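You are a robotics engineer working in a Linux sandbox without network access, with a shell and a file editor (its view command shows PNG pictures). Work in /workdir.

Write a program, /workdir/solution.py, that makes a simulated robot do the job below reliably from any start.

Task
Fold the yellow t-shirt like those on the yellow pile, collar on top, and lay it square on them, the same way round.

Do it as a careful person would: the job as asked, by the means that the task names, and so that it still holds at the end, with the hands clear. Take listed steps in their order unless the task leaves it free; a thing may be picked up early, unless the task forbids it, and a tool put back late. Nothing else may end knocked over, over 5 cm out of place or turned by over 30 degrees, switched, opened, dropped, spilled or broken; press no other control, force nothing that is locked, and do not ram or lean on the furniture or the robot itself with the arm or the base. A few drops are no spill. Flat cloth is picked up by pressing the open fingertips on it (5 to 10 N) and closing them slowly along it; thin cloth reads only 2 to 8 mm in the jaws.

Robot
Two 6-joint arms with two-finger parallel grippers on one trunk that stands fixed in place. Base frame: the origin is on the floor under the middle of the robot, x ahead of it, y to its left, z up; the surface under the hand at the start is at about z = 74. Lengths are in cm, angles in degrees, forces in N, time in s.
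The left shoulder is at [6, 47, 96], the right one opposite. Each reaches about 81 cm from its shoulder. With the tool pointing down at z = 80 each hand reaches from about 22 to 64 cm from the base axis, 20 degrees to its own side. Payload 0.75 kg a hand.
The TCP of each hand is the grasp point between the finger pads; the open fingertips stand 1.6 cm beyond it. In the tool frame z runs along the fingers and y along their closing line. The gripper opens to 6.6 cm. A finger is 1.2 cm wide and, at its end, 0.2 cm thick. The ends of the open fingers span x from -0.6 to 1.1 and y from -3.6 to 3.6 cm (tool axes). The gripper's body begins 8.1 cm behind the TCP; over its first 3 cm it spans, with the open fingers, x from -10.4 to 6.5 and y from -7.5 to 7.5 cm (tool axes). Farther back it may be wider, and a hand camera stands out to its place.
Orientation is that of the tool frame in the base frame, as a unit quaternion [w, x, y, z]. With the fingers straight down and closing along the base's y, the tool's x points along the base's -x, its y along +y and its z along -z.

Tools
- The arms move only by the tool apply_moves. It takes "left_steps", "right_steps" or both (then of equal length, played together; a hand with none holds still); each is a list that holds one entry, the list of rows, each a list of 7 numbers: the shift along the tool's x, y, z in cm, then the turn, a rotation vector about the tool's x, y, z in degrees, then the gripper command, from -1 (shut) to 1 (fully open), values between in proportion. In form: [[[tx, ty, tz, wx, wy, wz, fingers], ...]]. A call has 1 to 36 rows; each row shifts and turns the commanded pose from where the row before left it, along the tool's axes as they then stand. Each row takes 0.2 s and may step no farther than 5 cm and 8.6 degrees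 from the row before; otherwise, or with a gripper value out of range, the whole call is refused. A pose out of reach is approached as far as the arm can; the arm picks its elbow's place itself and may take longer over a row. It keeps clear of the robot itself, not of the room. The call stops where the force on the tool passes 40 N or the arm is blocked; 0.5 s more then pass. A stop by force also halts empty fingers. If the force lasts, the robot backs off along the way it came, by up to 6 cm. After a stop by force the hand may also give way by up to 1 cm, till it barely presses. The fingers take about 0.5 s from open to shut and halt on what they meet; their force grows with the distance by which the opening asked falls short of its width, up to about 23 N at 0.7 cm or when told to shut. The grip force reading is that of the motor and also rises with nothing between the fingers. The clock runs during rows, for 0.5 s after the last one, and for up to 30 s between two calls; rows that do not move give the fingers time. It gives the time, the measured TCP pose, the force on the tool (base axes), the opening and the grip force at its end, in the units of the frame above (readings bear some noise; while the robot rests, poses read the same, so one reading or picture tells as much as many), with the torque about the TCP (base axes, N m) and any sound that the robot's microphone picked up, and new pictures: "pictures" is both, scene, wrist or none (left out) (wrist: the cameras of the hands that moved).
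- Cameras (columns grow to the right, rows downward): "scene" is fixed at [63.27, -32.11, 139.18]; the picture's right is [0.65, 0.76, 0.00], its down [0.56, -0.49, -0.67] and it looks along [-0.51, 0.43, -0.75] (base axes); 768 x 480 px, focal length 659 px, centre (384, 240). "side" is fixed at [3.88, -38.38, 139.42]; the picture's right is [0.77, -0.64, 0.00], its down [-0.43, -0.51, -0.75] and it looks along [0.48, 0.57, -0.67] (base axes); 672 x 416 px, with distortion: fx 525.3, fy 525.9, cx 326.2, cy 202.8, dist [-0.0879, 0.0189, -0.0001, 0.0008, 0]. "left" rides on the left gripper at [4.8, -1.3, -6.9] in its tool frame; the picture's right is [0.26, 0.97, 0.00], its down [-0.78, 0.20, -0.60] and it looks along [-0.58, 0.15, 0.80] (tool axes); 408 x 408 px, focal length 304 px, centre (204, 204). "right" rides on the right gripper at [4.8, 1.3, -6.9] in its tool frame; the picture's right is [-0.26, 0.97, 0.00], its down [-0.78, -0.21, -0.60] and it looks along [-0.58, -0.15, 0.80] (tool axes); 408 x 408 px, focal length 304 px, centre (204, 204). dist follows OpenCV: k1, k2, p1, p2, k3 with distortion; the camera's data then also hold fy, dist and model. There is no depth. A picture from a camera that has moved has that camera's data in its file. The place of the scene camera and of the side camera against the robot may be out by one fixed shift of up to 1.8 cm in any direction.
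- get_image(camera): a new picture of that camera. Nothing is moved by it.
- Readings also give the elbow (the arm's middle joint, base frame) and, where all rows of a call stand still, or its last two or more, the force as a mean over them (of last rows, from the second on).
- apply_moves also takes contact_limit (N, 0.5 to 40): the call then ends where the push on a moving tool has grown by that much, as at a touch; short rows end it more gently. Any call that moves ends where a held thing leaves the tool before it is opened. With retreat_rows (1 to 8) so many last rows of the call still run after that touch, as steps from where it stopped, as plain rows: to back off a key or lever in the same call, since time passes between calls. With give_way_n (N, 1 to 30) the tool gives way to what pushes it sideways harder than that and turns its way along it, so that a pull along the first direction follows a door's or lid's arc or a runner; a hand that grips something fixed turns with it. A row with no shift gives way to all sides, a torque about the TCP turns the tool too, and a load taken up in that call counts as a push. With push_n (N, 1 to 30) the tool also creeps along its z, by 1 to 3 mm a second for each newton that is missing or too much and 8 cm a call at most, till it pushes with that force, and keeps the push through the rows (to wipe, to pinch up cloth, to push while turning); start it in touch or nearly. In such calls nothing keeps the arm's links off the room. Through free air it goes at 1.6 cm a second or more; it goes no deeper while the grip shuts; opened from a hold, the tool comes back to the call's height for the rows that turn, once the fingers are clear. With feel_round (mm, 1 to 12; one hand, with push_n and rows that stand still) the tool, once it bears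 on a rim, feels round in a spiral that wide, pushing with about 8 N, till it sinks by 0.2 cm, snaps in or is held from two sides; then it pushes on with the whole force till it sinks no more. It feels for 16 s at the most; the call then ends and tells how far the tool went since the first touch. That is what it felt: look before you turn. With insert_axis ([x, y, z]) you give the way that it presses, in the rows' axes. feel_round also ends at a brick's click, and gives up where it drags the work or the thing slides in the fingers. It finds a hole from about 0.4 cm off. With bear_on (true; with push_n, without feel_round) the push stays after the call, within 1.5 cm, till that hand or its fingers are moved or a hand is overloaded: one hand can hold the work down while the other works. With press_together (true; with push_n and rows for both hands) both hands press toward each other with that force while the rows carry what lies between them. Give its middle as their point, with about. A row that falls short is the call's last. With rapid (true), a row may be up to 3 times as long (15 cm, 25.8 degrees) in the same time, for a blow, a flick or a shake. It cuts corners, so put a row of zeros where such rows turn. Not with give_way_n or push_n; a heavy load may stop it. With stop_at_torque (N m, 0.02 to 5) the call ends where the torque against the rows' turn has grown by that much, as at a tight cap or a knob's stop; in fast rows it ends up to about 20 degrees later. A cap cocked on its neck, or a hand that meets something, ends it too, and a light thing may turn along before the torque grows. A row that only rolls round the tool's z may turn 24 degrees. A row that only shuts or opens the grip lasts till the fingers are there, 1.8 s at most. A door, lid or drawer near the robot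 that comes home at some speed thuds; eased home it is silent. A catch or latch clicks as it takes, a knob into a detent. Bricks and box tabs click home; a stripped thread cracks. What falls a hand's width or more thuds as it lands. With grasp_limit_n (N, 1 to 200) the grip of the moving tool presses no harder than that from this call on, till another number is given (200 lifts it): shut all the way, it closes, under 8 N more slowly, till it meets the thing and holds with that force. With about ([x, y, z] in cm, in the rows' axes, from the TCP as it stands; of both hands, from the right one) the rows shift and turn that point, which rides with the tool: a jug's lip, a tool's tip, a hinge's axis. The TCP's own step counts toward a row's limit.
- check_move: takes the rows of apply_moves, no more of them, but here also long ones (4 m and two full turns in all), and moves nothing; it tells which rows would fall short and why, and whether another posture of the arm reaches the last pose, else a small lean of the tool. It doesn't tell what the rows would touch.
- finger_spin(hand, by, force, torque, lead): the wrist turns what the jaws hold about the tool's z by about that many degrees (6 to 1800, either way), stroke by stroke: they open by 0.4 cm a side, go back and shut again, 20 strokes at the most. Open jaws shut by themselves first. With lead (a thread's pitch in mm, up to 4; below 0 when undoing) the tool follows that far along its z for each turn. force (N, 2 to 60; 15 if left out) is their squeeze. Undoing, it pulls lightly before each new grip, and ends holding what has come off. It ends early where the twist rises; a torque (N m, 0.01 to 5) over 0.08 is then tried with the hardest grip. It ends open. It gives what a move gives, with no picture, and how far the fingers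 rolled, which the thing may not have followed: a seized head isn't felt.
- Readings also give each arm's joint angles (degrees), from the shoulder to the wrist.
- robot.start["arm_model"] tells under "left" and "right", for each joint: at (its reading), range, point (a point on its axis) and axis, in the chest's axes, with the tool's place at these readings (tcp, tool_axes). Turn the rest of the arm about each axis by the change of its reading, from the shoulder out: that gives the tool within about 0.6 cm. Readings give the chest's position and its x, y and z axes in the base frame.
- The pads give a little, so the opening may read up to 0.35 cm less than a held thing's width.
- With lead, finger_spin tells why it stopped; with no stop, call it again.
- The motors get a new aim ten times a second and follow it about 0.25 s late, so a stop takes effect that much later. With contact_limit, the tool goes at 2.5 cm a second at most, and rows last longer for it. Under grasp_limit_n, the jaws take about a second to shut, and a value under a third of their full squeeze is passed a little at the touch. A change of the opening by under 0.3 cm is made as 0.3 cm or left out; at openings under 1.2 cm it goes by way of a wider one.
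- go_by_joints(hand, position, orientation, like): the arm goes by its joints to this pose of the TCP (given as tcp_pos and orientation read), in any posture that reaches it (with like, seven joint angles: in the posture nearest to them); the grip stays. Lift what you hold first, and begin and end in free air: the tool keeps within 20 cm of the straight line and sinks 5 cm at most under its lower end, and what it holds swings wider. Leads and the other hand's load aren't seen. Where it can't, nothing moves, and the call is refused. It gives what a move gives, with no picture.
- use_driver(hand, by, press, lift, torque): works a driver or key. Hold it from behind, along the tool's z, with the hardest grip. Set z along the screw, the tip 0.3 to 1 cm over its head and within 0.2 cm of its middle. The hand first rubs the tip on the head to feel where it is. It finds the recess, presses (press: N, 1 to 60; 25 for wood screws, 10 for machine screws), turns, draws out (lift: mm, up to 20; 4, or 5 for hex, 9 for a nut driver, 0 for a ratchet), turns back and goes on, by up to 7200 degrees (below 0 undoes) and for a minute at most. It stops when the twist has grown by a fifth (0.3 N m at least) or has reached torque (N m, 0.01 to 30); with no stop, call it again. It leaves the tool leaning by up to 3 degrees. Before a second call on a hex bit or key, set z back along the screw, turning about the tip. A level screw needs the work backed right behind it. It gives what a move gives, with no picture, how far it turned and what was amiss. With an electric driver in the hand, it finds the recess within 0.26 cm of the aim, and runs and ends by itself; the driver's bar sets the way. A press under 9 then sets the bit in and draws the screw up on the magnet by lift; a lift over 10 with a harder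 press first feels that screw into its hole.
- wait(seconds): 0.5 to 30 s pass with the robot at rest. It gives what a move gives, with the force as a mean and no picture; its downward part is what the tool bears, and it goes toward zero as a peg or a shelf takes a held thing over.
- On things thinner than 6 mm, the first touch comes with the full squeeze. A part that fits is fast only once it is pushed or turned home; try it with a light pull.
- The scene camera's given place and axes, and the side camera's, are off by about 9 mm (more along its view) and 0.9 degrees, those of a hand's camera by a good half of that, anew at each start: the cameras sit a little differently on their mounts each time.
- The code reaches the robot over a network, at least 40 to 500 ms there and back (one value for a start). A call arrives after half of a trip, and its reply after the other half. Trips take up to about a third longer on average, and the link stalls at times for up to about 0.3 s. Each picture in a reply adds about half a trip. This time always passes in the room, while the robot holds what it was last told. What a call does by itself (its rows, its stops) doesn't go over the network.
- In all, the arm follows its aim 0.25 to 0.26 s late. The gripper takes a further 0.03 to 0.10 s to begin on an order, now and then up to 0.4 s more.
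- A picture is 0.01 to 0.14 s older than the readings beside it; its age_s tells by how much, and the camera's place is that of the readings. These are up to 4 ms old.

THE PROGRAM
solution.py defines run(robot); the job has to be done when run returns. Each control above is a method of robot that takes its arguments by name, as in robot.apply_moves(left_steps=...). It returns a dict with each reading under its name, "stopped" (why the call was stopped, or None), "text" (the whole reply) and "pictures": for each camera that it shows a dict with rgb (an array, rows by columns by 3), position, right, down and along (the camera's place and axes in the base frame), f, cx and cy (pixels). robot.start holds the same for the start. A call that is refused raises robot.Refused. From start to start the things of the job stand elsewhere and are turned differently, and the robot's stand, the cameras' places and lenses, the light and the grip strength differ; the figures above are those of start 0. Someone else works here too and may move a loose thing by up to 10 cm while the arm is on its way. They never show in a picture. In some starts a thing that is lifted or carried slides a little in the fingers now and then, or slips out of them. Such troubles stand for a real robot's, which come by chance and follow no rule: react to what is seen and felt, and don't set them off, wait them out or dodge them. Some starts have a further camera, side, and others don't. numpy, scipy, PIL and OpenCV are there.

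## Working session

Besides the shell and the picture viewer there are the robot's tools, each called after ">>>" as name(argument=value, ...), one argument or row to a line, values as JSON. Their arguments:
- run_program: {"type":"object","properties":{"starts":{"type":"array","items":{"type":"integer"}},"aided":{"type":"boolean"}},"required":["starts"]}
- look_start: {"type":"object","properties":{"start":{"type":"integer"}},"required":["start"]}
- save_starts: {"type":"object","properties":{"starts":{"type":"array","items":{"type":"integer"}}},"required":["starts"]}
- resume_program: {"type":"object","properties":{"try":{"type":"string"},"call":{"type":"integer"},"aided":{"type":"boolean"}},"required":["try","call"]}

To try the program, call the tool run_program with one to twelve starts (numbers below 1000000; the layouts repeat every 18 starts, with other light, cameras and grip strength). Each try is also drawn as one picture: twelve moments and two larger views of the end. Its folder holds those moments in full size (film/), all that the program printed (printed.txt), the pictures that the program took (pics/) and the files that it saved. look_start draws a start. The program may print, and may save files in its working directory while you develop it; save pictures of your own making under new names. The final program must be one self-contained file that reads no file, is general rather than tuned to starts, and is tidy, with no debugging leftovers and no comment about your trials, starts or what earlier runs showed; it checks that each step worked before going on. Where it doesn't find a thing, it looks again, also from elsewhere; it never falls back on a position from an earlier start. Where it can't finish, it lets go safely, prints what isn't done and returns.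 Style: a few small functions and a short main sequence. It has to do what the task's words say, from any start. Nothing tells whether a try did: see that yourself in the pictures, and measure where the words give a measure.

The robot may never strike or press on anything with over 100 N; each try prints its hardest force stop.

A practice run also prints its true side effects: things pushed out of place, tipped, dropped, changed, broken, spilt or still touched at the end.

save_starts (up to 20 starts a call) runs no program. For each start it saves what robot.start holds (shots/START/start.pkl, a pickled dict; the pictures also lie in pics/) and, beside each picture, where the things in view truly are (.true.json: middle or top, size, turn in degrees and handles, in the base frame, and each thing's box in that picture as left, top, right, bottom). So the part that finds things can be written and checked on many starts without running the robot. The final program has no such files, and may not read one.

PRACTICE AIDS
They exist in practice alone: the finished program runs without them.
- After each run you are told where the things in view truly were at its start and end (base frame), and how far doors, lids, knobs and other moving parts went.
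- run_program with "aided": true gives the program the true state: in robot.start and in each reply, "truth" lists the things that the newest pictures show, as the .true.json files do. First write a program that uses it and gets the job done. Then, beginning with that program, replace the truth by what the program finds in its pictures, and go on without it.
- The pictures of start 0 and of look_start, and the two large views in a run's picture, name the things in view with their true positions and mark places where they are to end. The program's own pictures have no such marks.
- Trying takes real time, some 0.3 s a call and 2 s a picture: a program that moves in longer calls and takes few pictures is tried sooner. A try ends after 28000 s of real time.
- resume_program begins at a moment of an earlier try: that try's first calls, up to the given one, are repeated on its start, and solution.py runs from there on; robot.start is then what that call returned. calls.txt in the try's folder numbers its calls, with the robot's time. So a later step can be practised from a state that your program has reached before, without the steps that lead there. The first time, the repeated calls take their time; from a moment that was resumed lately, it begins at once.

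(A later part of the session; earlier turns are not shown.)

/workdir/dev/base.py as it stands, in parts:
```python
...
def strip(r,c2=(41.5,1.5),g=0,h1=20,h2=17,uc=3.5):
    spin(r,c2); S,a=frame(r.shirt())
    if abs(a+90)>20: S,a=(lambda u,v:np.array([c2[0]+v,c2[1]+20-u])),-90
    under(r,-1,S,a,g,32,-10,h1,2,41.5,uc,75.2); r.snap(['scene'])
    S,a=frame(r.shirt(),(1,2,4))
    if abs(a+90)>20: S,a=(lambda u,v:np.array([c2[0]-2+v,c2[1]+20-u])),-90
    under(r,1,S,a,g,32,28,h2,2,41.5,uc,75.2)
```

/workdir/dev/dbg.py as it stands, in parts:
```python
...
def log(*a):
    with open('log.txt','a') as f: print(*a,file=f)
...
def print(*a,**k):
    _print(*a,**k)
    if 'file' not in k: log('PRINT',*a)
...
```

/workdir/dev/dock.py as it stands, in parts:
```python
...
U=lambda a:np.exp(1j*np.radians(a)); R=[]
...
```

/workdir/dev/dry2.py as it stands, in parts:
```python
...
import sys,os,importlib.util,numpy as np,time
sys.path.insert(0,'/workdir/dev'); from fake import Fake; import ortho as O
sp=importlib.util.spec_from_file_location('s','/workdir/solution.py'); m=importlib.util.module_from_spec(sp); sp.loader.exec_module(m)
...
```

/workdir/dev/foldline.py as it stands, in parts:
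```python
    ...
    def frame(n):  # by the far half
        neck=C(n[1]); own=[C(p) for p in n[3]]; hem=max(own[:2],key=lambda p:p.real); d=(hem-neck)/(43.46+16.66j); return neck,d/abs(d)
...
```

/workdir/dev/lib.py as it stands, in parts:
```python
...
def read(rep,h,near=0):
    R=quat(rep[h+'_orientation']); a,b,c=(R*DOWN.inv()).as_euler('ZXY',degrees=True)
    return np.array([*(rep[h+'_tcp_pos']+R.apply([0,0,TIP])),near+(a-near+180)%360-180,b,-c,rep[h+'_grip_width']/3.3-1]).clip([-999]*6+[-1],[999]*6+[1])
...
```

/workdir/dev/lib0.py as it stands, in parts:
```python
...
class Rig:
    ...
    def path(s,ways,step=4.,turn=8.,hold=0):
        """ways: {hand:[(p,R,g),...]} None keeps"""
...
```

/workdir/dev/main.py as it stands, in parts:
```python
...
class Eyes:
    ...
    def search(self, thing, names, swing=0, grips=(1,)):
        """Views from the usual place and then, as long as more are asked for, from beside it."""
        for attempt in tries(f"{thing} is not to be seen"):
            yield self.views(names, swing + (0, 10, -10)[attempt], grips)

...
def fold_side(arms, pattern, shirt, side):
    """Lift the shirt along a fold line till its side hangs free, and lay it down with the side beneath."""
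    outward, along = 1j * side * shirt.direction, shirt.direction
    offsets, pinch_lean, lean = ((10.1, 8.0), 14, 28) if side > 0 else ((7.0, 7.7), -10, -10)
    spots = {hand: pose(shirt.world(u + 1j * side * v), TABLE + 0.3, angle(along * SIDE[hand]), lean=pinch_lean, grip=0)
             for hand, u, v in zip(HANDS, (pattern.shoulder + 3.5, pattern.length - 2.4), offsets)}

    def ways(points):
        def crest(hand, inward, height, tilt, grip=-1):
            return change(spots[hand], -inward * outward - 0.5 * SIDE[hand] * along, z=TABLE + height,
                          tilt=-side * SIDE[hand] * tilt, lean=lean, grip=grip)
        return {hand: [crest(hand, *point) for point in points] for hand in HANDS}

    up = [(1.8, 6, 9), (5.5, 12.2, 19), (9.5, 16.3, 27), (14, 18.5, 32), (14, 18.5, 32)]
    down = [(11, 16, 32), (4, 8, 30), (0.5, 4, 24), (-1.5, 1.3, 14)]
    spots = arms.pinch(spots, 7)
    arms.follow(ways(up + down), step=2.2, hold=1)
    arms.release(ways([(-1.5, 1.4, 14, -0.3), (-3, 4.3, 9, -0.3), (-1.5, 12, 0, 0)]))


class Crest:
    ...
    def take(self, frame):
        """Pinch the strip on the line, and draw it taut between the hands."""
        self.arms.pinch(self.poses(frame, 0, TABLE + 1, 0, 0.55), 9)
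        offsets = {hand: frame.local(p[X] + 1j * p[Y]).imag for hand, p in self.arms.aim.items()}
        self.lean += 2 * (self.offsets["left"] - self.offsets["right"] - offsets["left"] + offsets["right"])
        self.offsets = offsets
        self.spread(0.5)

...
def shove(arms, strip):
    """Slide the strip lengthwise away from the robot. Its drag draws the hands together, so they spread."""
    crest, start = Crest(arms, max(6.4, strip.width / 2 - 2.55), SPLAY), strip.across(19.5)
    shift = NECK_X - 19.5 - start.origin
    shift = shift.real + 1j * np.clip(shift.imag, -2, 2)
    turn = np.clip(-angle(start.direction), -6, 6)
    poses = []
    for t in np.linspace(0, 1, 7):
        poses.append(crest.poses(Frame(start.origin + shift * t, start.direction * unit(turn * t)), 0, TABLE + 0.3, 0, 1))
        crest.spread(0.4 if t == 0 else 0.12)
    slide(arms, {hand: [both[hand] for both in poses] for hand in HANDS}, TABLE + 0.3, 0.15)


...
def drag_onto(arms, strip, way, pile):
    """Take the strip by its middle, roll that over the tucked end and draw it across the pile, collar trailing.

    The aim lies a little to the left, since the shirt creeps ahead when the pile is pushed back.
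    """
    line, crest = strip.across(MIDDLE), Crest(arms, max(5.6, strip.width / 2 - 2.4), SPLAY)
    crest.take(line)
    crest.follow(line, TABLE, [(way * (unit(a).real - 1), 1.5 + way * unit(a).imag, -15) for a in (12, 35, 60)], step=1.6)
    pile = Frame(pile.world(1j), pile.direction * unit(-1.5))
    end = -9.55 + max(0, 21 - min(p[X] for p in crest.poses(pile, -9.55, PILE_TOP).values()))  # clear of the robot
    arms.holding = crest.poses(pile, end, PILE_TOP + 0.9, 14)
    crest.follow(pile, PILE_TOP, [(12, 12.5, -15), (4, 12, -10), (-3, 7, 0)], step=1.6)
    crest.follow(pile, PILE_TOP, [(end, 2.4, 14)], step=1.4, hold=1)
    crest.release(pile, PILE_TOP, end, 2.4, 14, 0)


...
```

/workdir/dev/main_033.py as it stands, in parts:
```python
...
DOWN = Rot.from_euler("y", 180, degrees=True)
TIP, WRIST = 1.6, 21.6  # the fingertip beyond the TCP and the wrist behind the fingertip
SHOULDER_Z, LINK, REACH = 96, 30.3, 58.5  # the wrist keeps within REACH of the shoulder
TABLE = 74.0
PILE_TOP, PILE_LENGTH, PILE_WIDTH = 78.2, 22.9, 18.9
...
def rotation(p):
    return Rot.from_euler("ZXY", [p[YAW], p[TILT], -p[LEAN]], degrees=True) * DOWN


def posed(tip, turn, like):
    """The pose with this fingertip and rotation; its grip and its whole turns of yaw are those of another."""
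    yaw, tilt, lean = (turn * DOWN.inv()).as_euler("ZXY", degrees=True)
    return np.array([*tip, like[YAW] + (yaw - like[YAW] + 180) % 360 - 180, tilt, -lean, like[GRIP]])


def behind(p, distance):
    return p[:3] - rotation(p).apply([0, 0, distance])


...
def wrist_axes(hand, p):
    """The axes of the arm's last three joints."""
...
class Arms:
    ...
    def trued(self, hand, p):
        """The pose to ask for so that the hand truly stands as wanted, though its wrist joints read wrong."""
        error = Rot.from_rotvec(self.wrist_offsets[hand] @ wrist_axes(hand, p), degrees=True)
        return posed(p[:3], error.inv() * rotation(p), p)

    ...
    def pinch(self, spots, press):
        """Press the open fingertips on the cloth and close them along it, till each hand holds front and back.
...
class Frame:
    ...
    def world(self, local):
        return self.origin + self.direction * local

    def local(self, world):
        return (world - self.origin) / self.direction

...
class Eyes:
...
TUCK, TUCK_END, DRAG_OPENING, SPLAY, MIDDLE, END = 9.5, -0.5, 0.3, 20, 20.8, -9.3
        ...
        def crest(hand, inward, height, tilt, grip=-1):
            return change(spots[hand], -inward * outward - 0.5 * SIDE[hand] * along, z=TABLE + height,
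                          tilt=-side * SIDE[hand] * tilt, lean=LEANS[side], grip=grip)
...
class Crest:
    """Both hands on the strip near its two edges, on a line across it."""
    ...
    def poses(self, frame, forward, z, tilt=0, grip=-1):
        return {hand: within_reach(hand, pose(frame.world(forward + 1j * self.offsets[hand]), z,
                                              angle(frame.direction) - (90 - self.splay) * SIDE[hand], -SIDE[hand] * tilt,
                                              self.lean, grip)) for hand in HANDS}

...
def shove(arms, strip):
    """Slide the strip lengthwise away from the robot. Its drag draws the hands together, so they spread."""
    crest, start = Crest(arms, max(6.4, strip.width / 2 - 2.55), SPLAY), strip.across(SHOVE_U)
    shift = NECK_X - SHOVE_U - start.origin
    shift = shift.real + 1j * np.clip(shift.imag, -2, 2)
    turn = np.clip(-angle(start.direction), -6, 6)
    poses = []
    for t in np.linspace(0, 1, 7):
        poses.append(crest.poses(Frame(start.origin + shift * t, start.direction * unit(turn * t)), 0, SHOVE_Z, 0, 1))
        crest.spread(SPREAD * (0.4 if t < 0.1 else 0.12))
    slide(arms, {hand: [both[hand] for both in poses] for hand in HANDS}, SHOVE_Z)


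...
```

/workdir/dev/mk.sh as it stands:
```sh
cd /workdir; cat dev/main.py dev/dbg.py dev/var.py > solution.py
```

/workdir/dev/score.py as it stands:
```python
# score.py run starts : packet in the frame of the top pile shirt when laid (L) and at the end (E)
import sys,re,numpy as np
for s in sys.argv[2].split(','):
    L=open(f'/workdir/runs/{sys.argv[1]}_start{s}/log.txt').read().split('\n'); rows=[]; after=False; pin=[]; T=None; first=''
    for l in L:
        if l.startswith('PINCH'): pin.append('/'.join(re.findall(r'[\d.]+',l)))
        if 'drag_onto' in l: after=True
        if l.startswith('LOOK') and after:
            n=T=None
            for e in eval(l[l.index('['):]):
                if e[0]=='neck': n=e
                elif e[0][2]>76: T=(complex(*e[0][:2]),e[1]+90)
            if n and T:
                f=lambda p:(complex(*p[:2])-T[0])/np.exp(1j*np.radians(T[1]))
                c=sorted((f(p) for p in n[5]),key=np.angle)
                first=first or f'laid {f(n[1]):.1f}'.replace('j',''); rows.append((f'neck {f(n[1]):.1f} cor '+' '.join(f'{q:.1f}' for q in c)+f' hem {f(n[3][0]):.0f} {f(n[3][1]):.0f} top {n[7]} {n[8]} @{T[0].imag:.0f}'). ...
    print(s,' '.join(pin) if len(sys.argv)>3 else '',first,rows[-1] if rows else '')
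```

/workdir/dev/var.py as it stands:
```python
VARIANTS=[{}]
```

View /tmp/a.png

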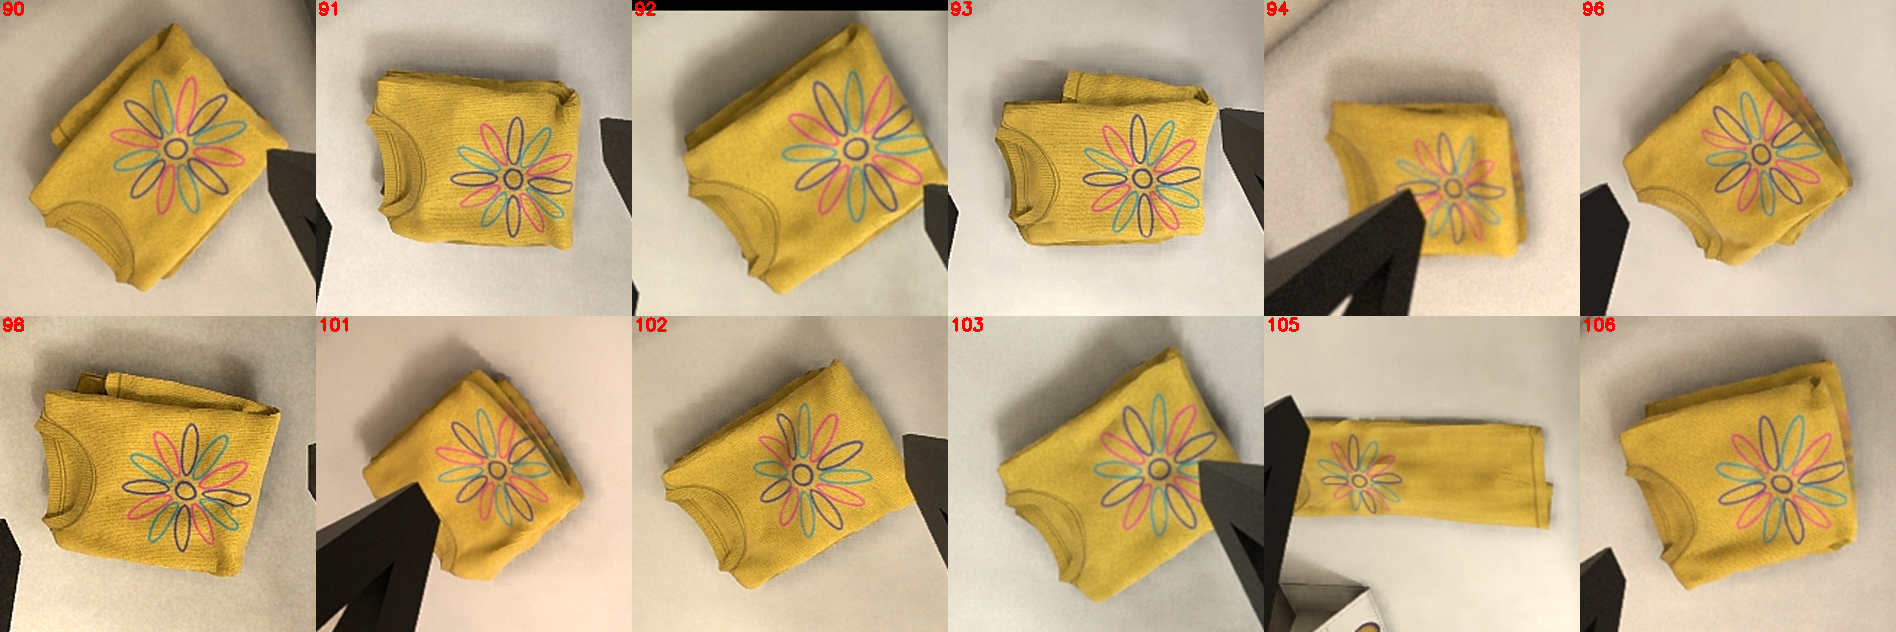

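```bash
cd /workdir && python3 dev/skew.py 033,034 1
```

```text
['run', 'start', 'A', 'B', 'hemx', 'creasey', 'lead', 'dx1', 'dx2', 'dtilt2', 'dtilt1', 'dw', 'dFx', 'dFz', 'dir', 'dir-pre', 'cordir', 'turn', 'dFxlift', 'tiltcmd', 'L']
[[ 33.   72.    2.2   1.9  15.4   0.6  -0.2  -0.2  -0.1   0.5  -0.6   0.2   2.    0.   -1.8   2.   -1.4  -2.   -0.4   1.5  30.3]
 [ 33.   73.   -2.7   5.2  13.9  -1.   -0.8  -0.3  -0.4   0.6  -0.8  -0.3   0.2   1.8   4.4   4.4  -2.9  -1.6  -1.8  -3.   31.9]
 [ 33.   75.    2.1  10.4  14.2   0.7  -0.   -0.2   0.   -0.1  -0.2   0.    1.   -0.2  -4.9  -4.9  -0.3  -2.    0.8   3.8  30.9]
 [ 33.   76.   -0.1   1.3  14.9   0.4   0.2   0.1   0.1   0.1   0.2  -0.   -3.4   1.6   0.   -0.5  -0.9  -0.    0.   -2.7  31.5]
 [ 33.   77.   -1.7  -3.3  13.2  -0.6   0.1  -0.2   0.2   0.7  -1.1  -0.    1.6   1.1  -3.5  -3.5   3.3   0.7  -0.4  -1.6  30.1]
 [ 33.   79.    2.1  11.4   5.   -0.9   0.2   0.1   0.1  -0.1  -0.3  -0.1  -1.2  -1.1   1.3  -0.6  -0.8   2.4  -0.4  -6.1  30. ]
 [ 33.   80.    0.2   3.9  13.4   0.7  -0.2   0.1  -0.2   0.2   0.    0.1   1.   -0.8   0.    2.3  -1.4   0.5   0.4   2.5  29.8]
 [ 33.   81.    1.    3.3  12.7   0.3  -0.5  -0.3  -0.2  -0.5   0.    0.    2.9   1.1   1.    2.3   1.2   2.5  -1.5   2.5  30. ]
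 [ 33.   82.   -1.2  17.2   9.3   1.1   0.1  -0.2   0.2   0.4  -0.3   0.3   0.7  -0.4  -1.1  -0.2   2.    0.2   0.4   0.5  29.3]
 [ 33.   84.   -8.1  -4.8   6.9   0.4  -0.2   0.2  -0.4   0.   -0.4  -0.2  -1.1  -0.6   0.    0.8   0.7   0.5   0.2   2.3  26.8]
 [ 33.   87.   -2.3  10.   16.2   0.7   0.6   0.1   0.4  -0.2  -0.2   0.    2.    0.8  -5.   -5.    1.6  -0.2  -0.1   1.   30.2]
 [ 33.   89.   -3.4   9.9  13.6   0.8  -0.    0.   -0.1   0.2  -0.4  -0.    1.1  -0.4  -4.2  -0.8   2.5   2.3   1.5  -0.6  29.5]
 [ 34.   90.   -1.5  -6.3  15.6   0.6  -0.    0.4  -0.2  -0.1   0.2   0.2  -1.2  -1.5  -0.8  -0.8   0.3  -2.9  -0.9   2.8  29.8]
 [ 34.   91.    1.6   8.5  13.2   0.2   0.3  -0.1   0.3   0.3  -0.1   0.1   4.7  -0.6  -1.2  -0.2   2.    6.1  -0.1  -4.   30. ]
 [ 34.   92.    2.6   4.4  14.4  -0.6  -0.1  -0.3   0.    0.   -0.3  -0.   -2.6   1.    1.3  -1.    0.2   0.3  -1.1  -3.   31.8]
 [ 34.   93.   -0.4 -16.2  14.7  -2.1  -0.4   0.2  -0.5   0.1  -0.9  -0.1   0.3   0.2   4.1   2.1   1.2  -3.1  -0.6   4.8  30.1]
 [ 34.   94.   -2.8   5.1  11.2   0.4  -0.5  -0.4  -0.1   0.6  -0.5   0.   -2.5   0.1   0.8   0.8   0.5  -3.2   0.9  -2.7  30.3]
 [ 34.   96.   -0.4  10.6   6.9   0.6   0.2   0.3  -0.1  -0.2   0.1   0.1   0.5  -1.5   0.   -1.3  -1.4  -1.    0.8   1.7  29.8]
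 [ 34.   98.    2.9  -4.3  14.    0.4   0.1  -0.3   0.4   0.   -0.4   0.2   1.5   0.5  -2.    0.    0.6   4.3  -0.7   3.   29.1]
 [ 34.  101.    2.6  15.1  14.8   0.9   0.1   0.1   0.   -0.1  -0.1   0.1  -0.5   0.3   0.   -2.3   0.5   0.    1.8  -5.6  31. ]
 [ 34.  102.   -9.7   7.1   3.7  -0.6   0.    0.1  -0.2   0.5  -0.5  -0.2   0.4   0.3  -9.5  14.1   1.6  10.    1.7   3.1  27. ]
 [ 34.  103.    0.3  10.1  14.   -0.2  -0.6  -0.3  -0.3   0.8  -0.9  -0.3  -3.7   0.3   2.8   2.8  -1.5  -4.8  -0.5   2.3  32. ]
 [ 34.  106.    5.6  13.9  15.1   0.5   0.    0.   -0.   -0.7   0.3  -0.   -0.5   0.3  -0.9  -0.9   1.    0.9   0.8  -6.7  29.3]]
A mean 0.3 sd 2.3 A=1.00 B=0.17 hemx=0.06 creasey=0.05 lead=0.18 dx1=-0.06 dx2=0.20 dtilt2=-0.50 dtilt1=0.35 dw=0.18 dFx=0.02 dFz=-0.04 dir=0.02 dir-pre=-0.07 cordir=-0.12 turn=0.30 dFxlift=0.04 tiltcmd=-0.26 L=-0.06
B mean 5.3 sd 7.8 A=0.17 B=1.00 hemx=-0.34 creasey=0.55 lead=0.26 dx1=-0.13 dx2=0.30 dtilt2=-0.13 dtilt1=0.33 dw=0.03 dFx=-0.02 dFz=-0.16 dir=-0.24 dir-pre=-0.26 cordir=-0.05 turn=0.17 dFxlift=0.52 tiltcmd=-0.48 L=0.04
```

```bash
cd /workdir && cat dev/last.py; python3 dev/last.py 033 72,73,75,76,77,79,80,81,82,84,87,89
```

```text
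# last.py run starts [n]: crop of the last right-hand picture (n-th from the end)
import sys,glob,cv2,numpy as np
ims=[]; n=int(sys.argv[3]) if len(sys.argv)>3 else 1
for s in sys.argv[2].split(','):
    f=sorted(glob.glob(f'/workdir/runs/{sys.argv[1]}_start{s}/pics/*right.png'))[-n]; im=cv2.imread(f)
    b,g,r=cv2.GaussianBlur(im,(0,0),2).astype(float).transpose(2,0,1); m=((np.minimum(r,g)-b)/(np.minimum(r,g)+6)>.5)&(r>60)&(g>.6*r)
    k,lab,st,c=cv2.connectedComponentsWithStats(m.astype(np.uint8)); i=1+st[1:,4].argmax(); x,y,w,h=st[i,:4]
    S=1.45; o=cv2.warpAffine(im,np.array([[S,0,158-S*(x+w/2)],[0,S,158-S*(y+h/2)]]),(316,316),flags=cv2.INTER_CUBIC)
    o=np.clip(o*(200/np.median(r[lab==i])),0,255).astype(np.uint8); cv2.putText(o,s,(2,14),0,.55,(0,0,255),2); ims.append(o)
ims+=[np.zeros_like(ims[0])]*(-len(ims)%6)
cv2.imwrite('/tmp/a.png',np.vstack([np.hstack(ims[i:i+6]) for i in range(0,len(ims),6)]))
```

View /tmp/a.png

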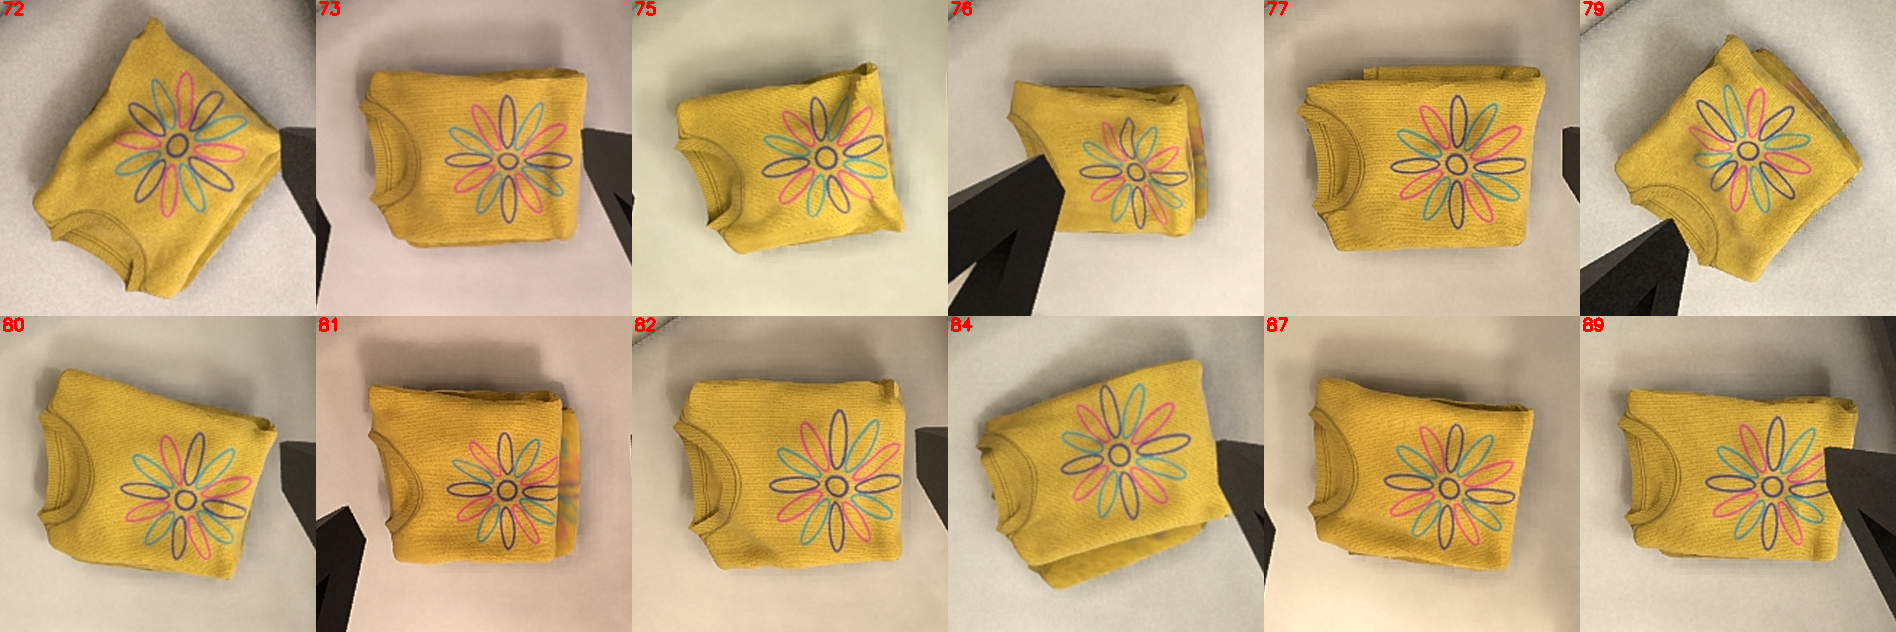

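```bash
cd /workdir && python3 dev/score.py 033 72,73,75,76,77,79,80,81,82,84,87,89; grep -n "end = \|pile = Frame(pile" runs/033_start72/solution.py; for s in 93 94 102 106 96 90; do echo $s; grep -h "^PILE\|^LOOK" runs/034_start$s/log.txt | awk '/lay_on_pile/{f=1} f' | sed -E "s/\('neck', (\[[^]]*\]).*'top'/\1/" | cut -c1-170 | head -4; done
```

```text
72  laid 10.7-0.4 neck 10.9-1.4 cor -12.6-9.7 9.3-11.1 9.3+8.3 -10.3+7.3 hem 7+2 4-4 top 83.0 0.29 @-46
73  laid 10.7-2.0 neck 10.7-3.2 cor -12.4-9.8 9.2-12.0 9.9+6.8 -11.2+7.1 hem 6+3 2-4 top 81.6 0.3 @-42
75  laid 10.4+0.6 neck 10.5-0.4 cor -11.6-9.2 9.8-10.0 7.3+8.6 -12.0+7.7 hem 6+2 4+2 top 83.6 0.27 @-46
76  laid 9.6-0.1 neck 9.6-1.0 cor -11.7-9.6 8.5-10.8 8.8+7.8 -11.0+7.4 hem 6+1 4-6 top 81.4 0.27 @-49
77  laid 9.6-1.0 neck 9.7-1.6 cor -12.6-10.1 9.7-9.2 7.6+9.2 -12.3+7.0 hem 5+0 1-4 top 81.6 0.29 @-43
79  laid 11.1-0.6 neck 11.3-1.4 cor -10.4-10.3 10.6-10.5 8.7+10.4 -11.0+7.6 hem -1+6 -8-5 top 82.1 0.3 @-44
80  laid 10.9-0.6 neck 11.1-1.8 cor -11.3-8.4 8.9-12.3 10.7+7.1 -9.9+8.0 hem 5+1 3-5 top 81.6 0.29 @-42
81  laid 11.2+0.2 neck 11.5-0.9 cor -9.3-9.8 10.5-11.8 10.8+8.8 -8.5+7.3 hem 4+3 6-7 top 81.6 0.28 @-41
82  laid 10.4-0.2 neck 10.4-0.9 cor -10.3-8.6 11.8-6.4 8.4+9.8 -11.0+8.5 hem -6+4 6-1 top 82.7 0.28 @-45
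84  laid 10.9-4.4 neck 9.5-6.1 cor -16.1-8.3 7.5-12.8 9.6+4.6 -13.7+7.1 hem -1-1 -9-4 top 81.4 0.29 @-41
87  laid 11.4-0.0 neck 11.5-1.3 cor -10.7-9.7 11.0-10.1 10.3+7.5 -11.3+6.5 hem 8+3 7-2 top 81.5 0.28 @-38
89  laid 11.3-0.1 neck 11.5-1.2 cor -11.4-8.4 10.7-10.0 11.0+7.4 -10.7+7.7 hem 6+3 4+0 top 81.7 0.28 @-43
708:    pile = Frame(pile.origin, pile.direction * unit(-2.5))  # the left shoulder spreads on the way
709:    end = END + max(0, 21 - min(p[X] for p in crest.poses(pile, END, PILE_TOP).values()))
722:        self.start, self.end = start, end
93
LOOK 13 call 106 lay_on_pile/pile [[77.6, 1.8, 74.2], 77.7, 0.35)]
PILE 0.46 31.7+0.8j 2.3
LOOK 14 call 116 lay_on_pile/pile [[41.9, 1.8, 78.3], 82.0, 0.27)]
PILE 0.57 30.8+0.4j 2.8
94
LOOK 16 call 131 lay_on_pile/pile [[77.3, 0.9, 74.2], 77.5, 0.38)]
PILE 0.50 31.1+0.0j 1.5
LOOK 17 call 141 lay_on_pile/pile [[41.4, -0.6, 78.3], 81.7, 0.28), ([31.7, 0.0, 77.1], -88.0)]
PILE 0.65 30.5+0.0j -2.8
102
LOOK 15 call 118 lay_on_pile/pile [[75.2, -0.4, 74.2], 78.9, 0.3), ([33.6, 4.9, 77.1], -92.0)]
PILE 0.61 32.5+4.7j -1.8
LOOK 16 call 128 lay_on_pile/pile [[44.0, 4.4, 78.3], 82.6, 0.27), ([33.6, 4.9, 77.1], -92.0)]
PILE 0.59 32.1+5.0j -1.8
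106
LOOK 12 call 90 lay_on_pile/pile [[77.9, 1.6, 74.2], 78.0, 0.38)]
PILE 0.47 32.9+0.0j 3.0
LOOK 13 call 100 lay_on_pile/pile [[43.2, 4.5, 78.2], 82.2, 0.27), ([32.3, 0.4, 77.1], -84.0)]
PILE 0.67 32.5+1.6j 5.1
96
LOOK 13 call 97 lay_on_pile/pile [[77.0, 1.9, 74.2], 77.6, 0.38), ([33.1, 0.0, 77.1], -89.0)]
PILE 0.52 33.1-0.9j 0.6
LOOK 14 call 107 lay_on_pile/pile [[41.9, 2.1, 78.3], 82.4, 0.26), ([33.1, 0.0, 77.1], -89.0)]
PILE 0.63 33.1-0.1j -0.4
90
LOOK 12 call 90 lay_on_pile/pile [[78.5, 0.9, 74.2], 77.3, 0.37)]
PILE 0.50 32.4-0.4j -2.4
LOOK 13 call 101 lay_on_pile/pile [[44.6, 0.2, 78.3], 82.0, 0.29)]
PILE 0.65 33.1-0.4j -4.0
```

```bash
cd /workdir && cat dev/dock.py | head -30; cat > dev/pileerr.py <<'E'
# error of the pile's frame seen just before the drag, and where the packet came to lie
import re,glob,sys,numpy as np
np.set_printoptions(precision=1,suppress=True,linewidth=200)
C=lambda p:complex(*p[:2]); U=lambda a:np.exp(1j*np.radians(a)); R=[]
for run in sys.argv[1].split(','):
  for f in sorted(glob.glob(f'/workdir/runs/{run}_start*/log.txt'),key=lambda f:int(re.search(r'start(\d+)',f)[1])):
    L=open(f).read().split('\n'); i=[k for k,l in enumerate(L) if 'drag_onto' in l]
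    if not i: continue
    P=[l for l in L[:i[0]] if l.startswith('PILE')][-1].split(); seen=(complex(P[2]),float(P[3]))
    def tr(l):
        t=eval(l[l.index('['):]); return [e for e in t if e[0]!='neck' and e[0][2]>76],[e for e in t if e[0]=='neck'],[e for e in t if e[0]!='neck' and e[0][2]<76]
    a=tr([l for l in L[:i[0]] if l.startswith('LOOK')][-1]); b=tr([l for l in L[i[0]:] if l.startswith('LOOK')][0]); T=(a[0] or b[0])
    if not T or not b[1]: continue
    T=T[0]; B=(a[2] or b[2] or [T])[0]; e=seen[0]-C(T[0]); n=(C(b[1][0][1])-C(T[0]))/U(T[1]+90); ns=(C(b[1][0][1])-seen[0])/U(seen[1]); cr=min(((C(p)-seen[0])/U(seen[1])).real for p in b[1][0][5]); d=C(B[0])-C(T[0])
    R.append((int(run),int(re.search(r'start(\d+)',f)[1]),T[0][0],T[0][1],T[1]+90,e.real,e.imag,seen[1]-T[1]-90,d.real,d.imag,B[1]-T[1],n.real,n.imag,ns.real,ns.imag,cr))
R=np.array(R); print('run start x y az | ex ey eaz | lower dx dy daz | neck true | neck in seen, crease'); print(R); print(R.mean(0),'\n',R.std(0))
E
python3 dev/pileerr.py 029,033,034
```

```text
# dock.py runs: perceived minus true pile at the dock, strip errors, and crease against the hands
import re,glob,sys,numpy as np
np.set_printoptions(precision=1,suppress=True,linewidth=200)
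def arr(s): return [np.array(x.split(),float) for x in re.findall(r'\[([^\]]*)\]',s)]
U=lambda a:np.exp(1j*np.radians(a)); R=[]
for run in sys.argv[1].split(','):
  for f in sorted(glob.glob(f'/workdir/runs/{run}_start*/log.txt')):
    E={};P={}; T0=N0=None
    for l in open(f):
        if l.startswith('STRIP') and not E: p=l.split(); strip=(complex(p[1]),U(float(p[2])))
        if l.startswith('PILE') and not E: p=l.split(); pile=(complex(p[2]),U(float(p[3])))
        m=re.match(r' *\d+ (\S+) t=\d+ (\w)',l)
        if m and 'shut_on' in m[1]: w,o=arr(l)[:2]; P[m[2]]=complex(*(w[:2]+o[:2]))
        if m and m[1].endswith('lay_on_pile/drag_onto'): w,o=arr(l)[:2]; E[m[2]]=complex(*(w[:2]+o[:2]))
        if l.startswith('LOOK'):
            n=T=None
            for e in eval(l[l.index('['):]):
                if e[0]=='neck': n=e
                elif e[0][2]>76: T=(complex(*e[0][:2]),U(e[1]+90))
            if not E: N0=n or N0
            elif n and T:
                g=lambda p:(complex(*p[:2])-T[0])/T[1]; c=sorted((g(p) for p in n[5]),key=lambda q:q.real)
                d=pile[0]-T[0]; ds=strip[0]-complex(*N0[1][:2]); h=((E['l']+E['r'])/2-T[0])/T[1]; u=abs((P['l']+P['r'])/2-complex(*N0[1][:2]))
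                R.append((int(run),int(re.search(r'start(\d+)',f)[1]),T[0].real,d.real,d.imag,np.angle(pile[1]/T[1],deg=1),ds.real,ds.imag,u,h.real,h.imag,(c[0]+c[1]).real/2-h.real,g(n[1]).real-h.real,(c[0]+c[1]).imag/2-h.imag)); break
R=np.array(R); print('run start pileX | pile err x y a | neck err x y | pinch u | hands x y | crease-h neck-h crease y-h')
if len(sys.argv)>2: print(R)
np.set_printoptions(precision=2); print(R.mean(0)[2:],'\n',R.std(0)[2:])
run start x y az | ex ey eaz | lower dx dy daz | neck true | neck in seen, crease
[[ 29.   55.   32.1   0.2   2.   -0.7  -0.3   0.1   0.    0.    0.   10.1  -1.   10.8  -0.7 -10.6]
 [ 29.   56.   31.8  -0.6   1.   -0.1  -0.1  -0.3   0.    0.    0.   10.7   0.   10.8   0.2  -9.7]
 [ 29.   59.   32.   -1.    3.   -1.1  -0.2   2.6   0.    0.    0.    9.8  -0.9  10.8  -1.3 -10.8]
 [ 29.   61.   32.9  -2.7   8.   -0.7   0.4   0.1   0.    0.    0.   11.    1.3  11.6   0.8  -9.4]
 [ 29.   62.   31.5   0.8   2.   -0.4   0.5  -2.    0.    0.    0.    9.1   2.3   9.4   2.1 -10.6]
 [ 29.   63.   32.7  -0.4   2.   -0.2   0.1  -0.2   0.    0.    0.   10.4  -0.1  10.6  -0.1 -10.6]
 [ 29.   68.   33.2   2.1   1.   -1.    0.   -0.5   0.    0.    0.   10.3   0.9  11.3   1.  -11.3]
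 [ 29.   69.   31.4   0.9   0.    0.5  -0.3   1.    0.    0.    0.   10.1  -1.1   9.6  -1.  -11. ]
 [ 29.   70.   32.6  -0.4   3.   -0.9  -0.4   0.3   0.    0.    0.   10.    0.9  10.9   1.2 -10.9]
 [ 33.   72.   32.9   1.6  -2.   -0.8  -0.6   0.6   0.    0.    0.   10.6  -0.3  11.4   0.2 -12.2]
 [ 33.   73.   32.7  -2.3   6.   -0.6   0.1   0.5   0.    0.    0.   10.5  -2.   11.1  -2.3 -11.9]
 [ 33.   76.   31.3  -0.1   2.   -0.4  -0.3   0.6   0.    0.    0.    9.6  -0.1  10.    0.  -11.5]
 [ 33.   79.   33.3  -1.6   5.   -0.8   0.3   2.4   0.    0.    0.   11.1  -0.6  11.8  -1.4 -10.1]
 [ 33.   80.   33.    0.9   5.   -0.5  -1.   -1.    0.    0.    0.   10.9  -0.6  11.5   0.6 -10.8]
 [ 33.   81.   32.6   0.4   8.   -0.1  -0.2  -1.7   0.    0.    0.   10.2   0.3  10.3   0.8 -10.5]
 [ 33.   84.   34.3  -0.9   3.   -1.4  -0.7   1.4   0.    0.    0.   10.9  -4.4  12.2  -4.  -13.6]
 [ 33.   87.   32.6   1.4  -5.   -0.1  -1.2   0.8   0.    0.    0.   11.4  -0.   11.5   1.  -10.9]
 [ 33.   89.   33.    0.9   0.   -0.1  -0.3   0.5   0.    0.    0.   11.3  -0.1  11.4   0.1 -11.6]
 [ 34.   92.   32.3  -1.1   1.   -1.4   0.2   1.3   0.    0.    0.    9.    2.7  10.5   2.3 -10.7]
 [ 34.   94.   31.7   0.    2.   -0.6   0.   -0.5   0.    0.    0.    9.7  -0.9  10.3  -0.9 -12.2]
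 [ 34.   96.   33.1   0.    1.    0.   -0.9  -0.4   0.    0.    0.    8.8   1.9   8.8   2.9 -11.2]
 [ 34.   98.   33.9   1.1   0.   -0.5  -0.6   3.1   0.    0.    0.   10.9   3.2  11.6   3.2 -11.4]
 [ 34.  101.   32.4  -0.6   4.   -0.3  -0.8  -1.5   0.    0.    0.    9.4   2.4   9.7   3.4 -11.2]
 [ 34.  102.   33.6   4.9  -2.   -1.1  -0.2   0.2   0.    0.    0.   10.4  -0.1  11.5   0.1 -12.1]
 [ 34.  103.   32.6  -0.7   3.   -0.5   0.2  -0.2   0.    0.    0.    9.2  -0.4   9.7  -0.6 -12.2]
 [ 34.  106.   32.3   0.4   6.    0.6  -0.4  -3.    0.    0.    0.   11.3   2.9  10.5   4.  -10.8]]
[ 31.9  79.8  32.6   0.1   2.3  -0.5  -0.3   0.2   0.    0.    0.   10.3   0.2  10.8   0.4 -11.1] 
 [ 2.2 15.6  0.7  1.5  2.9  0.5  0.4  1.4  0.   0.   0.   0.7  1.6  0.8  1.8  0.9]
```

```bash
cd /workdir && grep -n "^END\|END =" dev/main_033.py; python3 - <<'E'
import sys; sys.path.insert(0,'/workdir/dev'); from ed import *
rep('''TIP, WRIST = 1.6, 21.6  # the fingertip beyond the TCP and the wrist behind the fingertip''','''TIP, CAMERA, WRIST = 1.6, 8.5, 21.6  # how far the TCP, the camera and the wrist lie behind the fingertip''')
rep('''        error = Rot.from_rotvec(self.wrist_offsets[hand] @ wrist_axes(hand, p), degrees=True)
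        return posed(p[:3], error.inv() * rotation(p), p)''','''        turn = Rot.from_rotvec(-self.wrist_offsets[hand] @ wrist_axes(hand, p), degrees=True) * rotation(p)
        return posed(behind(p, CAMERA) + turn.apply([0, 0, CAMERA]), turn, p)''')
rep('''        self.arms.pinch(self.poses(frame, 0, TABLE + 1, 0, 0.55), 9)
        offsets = {hand: frame.local(p[X] + 1j * p[Y]).imag for hand, p in self.arms.aim.items()}
''','''        spots = self.arms.pinch(self.poses(frame, 0, TABLE + 1, 0, 0.55), 9)
        held = {hand: p + self.arms.aim[hand] - self.arms.trued(hand, p) for hand, p in spots.items()}
        offsets = {hand: frame.local(p[X] + 1j * p[Y]).imag for hand, p in held.items()}
''')
rep('''Crest(arms, max(6.4, strip.width / 2 - 2.55), SPLAY)''','''Crest(arms, max(5.8, strip.width / 2 - 2.3), SPLAY)''')
rep('''0, TABLE + 0.3, 0, 1))''','''0, TABLE + 0.3, 0, 0))''')
rep('''TABLE + 0.3, 0.15)''','''TABLE + 0.3, 0.5)''')
rep('''((10.1, 8.0), 14, 28) if side > 0 else ((7.0, 7.7), -10, -10)''','''((10.1, 8.1), 14, 28) if side > 0 else ((7.3, 7.9), -10, -10)''')
rep('''pile.world(1j)''','''pile.world(0.85j)''')
rep('''end = -9.55 + max(0, 21 - min(p[X] for p in crest.poses(pile, -9.55, PILE_TOP).values()))''','''end = -9.2 + max(0, 21 - min(p[X] for p in crest.poses(pile, -9.2, PILE_TOP).values()))''')
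E
sh dev/mk.sh; python3 dev/dry2.py 0 4 2>&1 | tail -20; cat dev/dry2.py | head -40
```

```text
623:TUCK, TUCK_END, DRAG_OPENING, SPLAY, MIDDLE, END = 9.5, -0.5, 0.3, 20, 20.8, -9.3
== 0 37.2 -45.5 33  32-17/-6(c9)  31-0/2(c6)  30-19/-1(c7)  36-46/25(c8)  3s
== 4 57.6 -51.8 -27  59-49/-21(c6)  57-55/-7(c7)  51-35/37(c14)  42-26/54(c6)  31-8/11(c8)  32-1/3(c7)  37-15/31(c7)  47-49/7(c10)  58-48/-5(c9)  57-52/-12(c10)  8s|# motion-only dry run: fake eyes, noisy pushes
import sys,os,importlib.util,numpy as np,time
sys.path.insert(0,'/workdir/dev'); from fake import Fake; import ortho as O
sp=importlib.util.spec_from_file_location('s','/workdir/solution.py'); m=importlib.util.module_from_spec(sp); sp.loader.exec_module(m)
os.chdir('/workdir'); T={s:[t for t in O.truth(s) if 'neck' in t][0] for s in range(18)}; os.chdir('/tmp'); os.system('rm -f log.txt')
F=m.Frame; rng=np.random.default_rng(0)
def rect(F,l,w): return m.Shape(m.contours((abs(F.local(m.GRID).real)<l/2)&(abs(F.local(m.GRID).imag)<w/2),10)[0],np.ones(m.GRID.shape,bool))
m.Arms.width=lambda s,h:.5
class W: pass
class Eyes:
    def __init__(s,A): s.A=A
    def look(s): s.A.rise(); s.A.go({h:[np.array(m.LOOK[h],float)] for h in m.HANDS})
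    def first_look(s):
        s.look(); p=W(); p.frame=F(W.N,m.unit(3)); p.length=43.5; p.shoulder=.6; p.half_span=25; W.k=0; W.laid=0
        W.y=W.N.imag+1; W.y+=np.clip(1-W.y,-4.5,4.5)
        p.locate=lambda *a:F(44.5+1j*(W.y+21.7),m.unit(-88)); p.locate_by_half=lambda *a:F(41+1j*(W.y+21.7),m.unit(-88))
        for h in m.HANDS: s.A.wrist_offsets[h]=rng.uniform(-1,1,3)*[7,3,3]
        return p
    def cloth(s,grips=0):
        s.look(); W.k+=1
        W.S=rect(*{3:(F(43+1j*W.y,1j),43,18),4:(F(69-21+0j,1),42,18),5:(F(m.NECK_X-22+0j,1),42,18),6:(F(m.NECK_X-18.5+0j,1),33,18)}.get(W.k,(F(45+0j,1j),44,18))); return W.S
    def first_pile(s): s.look(); return W.P
    def pile(s,guess,top,grips=0): s.look(); W.laid=top>m.PILE_TOP; return W.P,None
m.Eyes=Eyes; m.shapes=lambda *a:[rect(W.P,22,18) if W.laid else W.S]
pp=m.push_pile
def push(A,p,lean):
    pp(A,p,lean); L=abs(p.chord); W.P=F(p.end.origin+(rng.normal()+1j*rng.normal())*(.3+.02*L)-.35j*p.chord.imag*p.at(.5)[2],p.end.direction*m.unit(rng.normal()*(1+.08*L)))
    m.log('==>',f'{W.P.origin:.0f}/{m.angle(W.P.direction):.0f}(c{p.cost(lambda p:0):.0f})'.replace('+0j','').replace('j',''))
m.push_pile=push
base=dict(m.__dict__)
for s in map(int,sys.argv[1:]):
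    m.__dict__.update(base); m.__dict__.update(m.VARIANTS[s%len(m.VARIANTS)]); s%=18
    W.N=T[s]['neck'][0]+1j*T[s]['neck'][1]; x,y,a=m.PILES[s]; W.P=F(x+1j*y,m.unit(a+90)); m.log('==',s,x,y,a+90); t=time.time()
    try: m._run(Fake(s))
    except m.Trouble as e: m.log('LIMIT trouble',e)
    m.log('==>','%.0fs'%(time.time()-t))
os.system("grep -E 'LIMIT|==|PRINT' log.txt | cut -c1-150 | tr '\\n' '|' | sed 's/|==>/ /g; s/|==/\\n==/g; s/|LIMIT/\\nLIMIT/g; s/|PRINT/\\nPRINT/g'")
```

```bash
cd /workdir && cp dev/main.py dev/main_035.py
```

```text
(no output)
```

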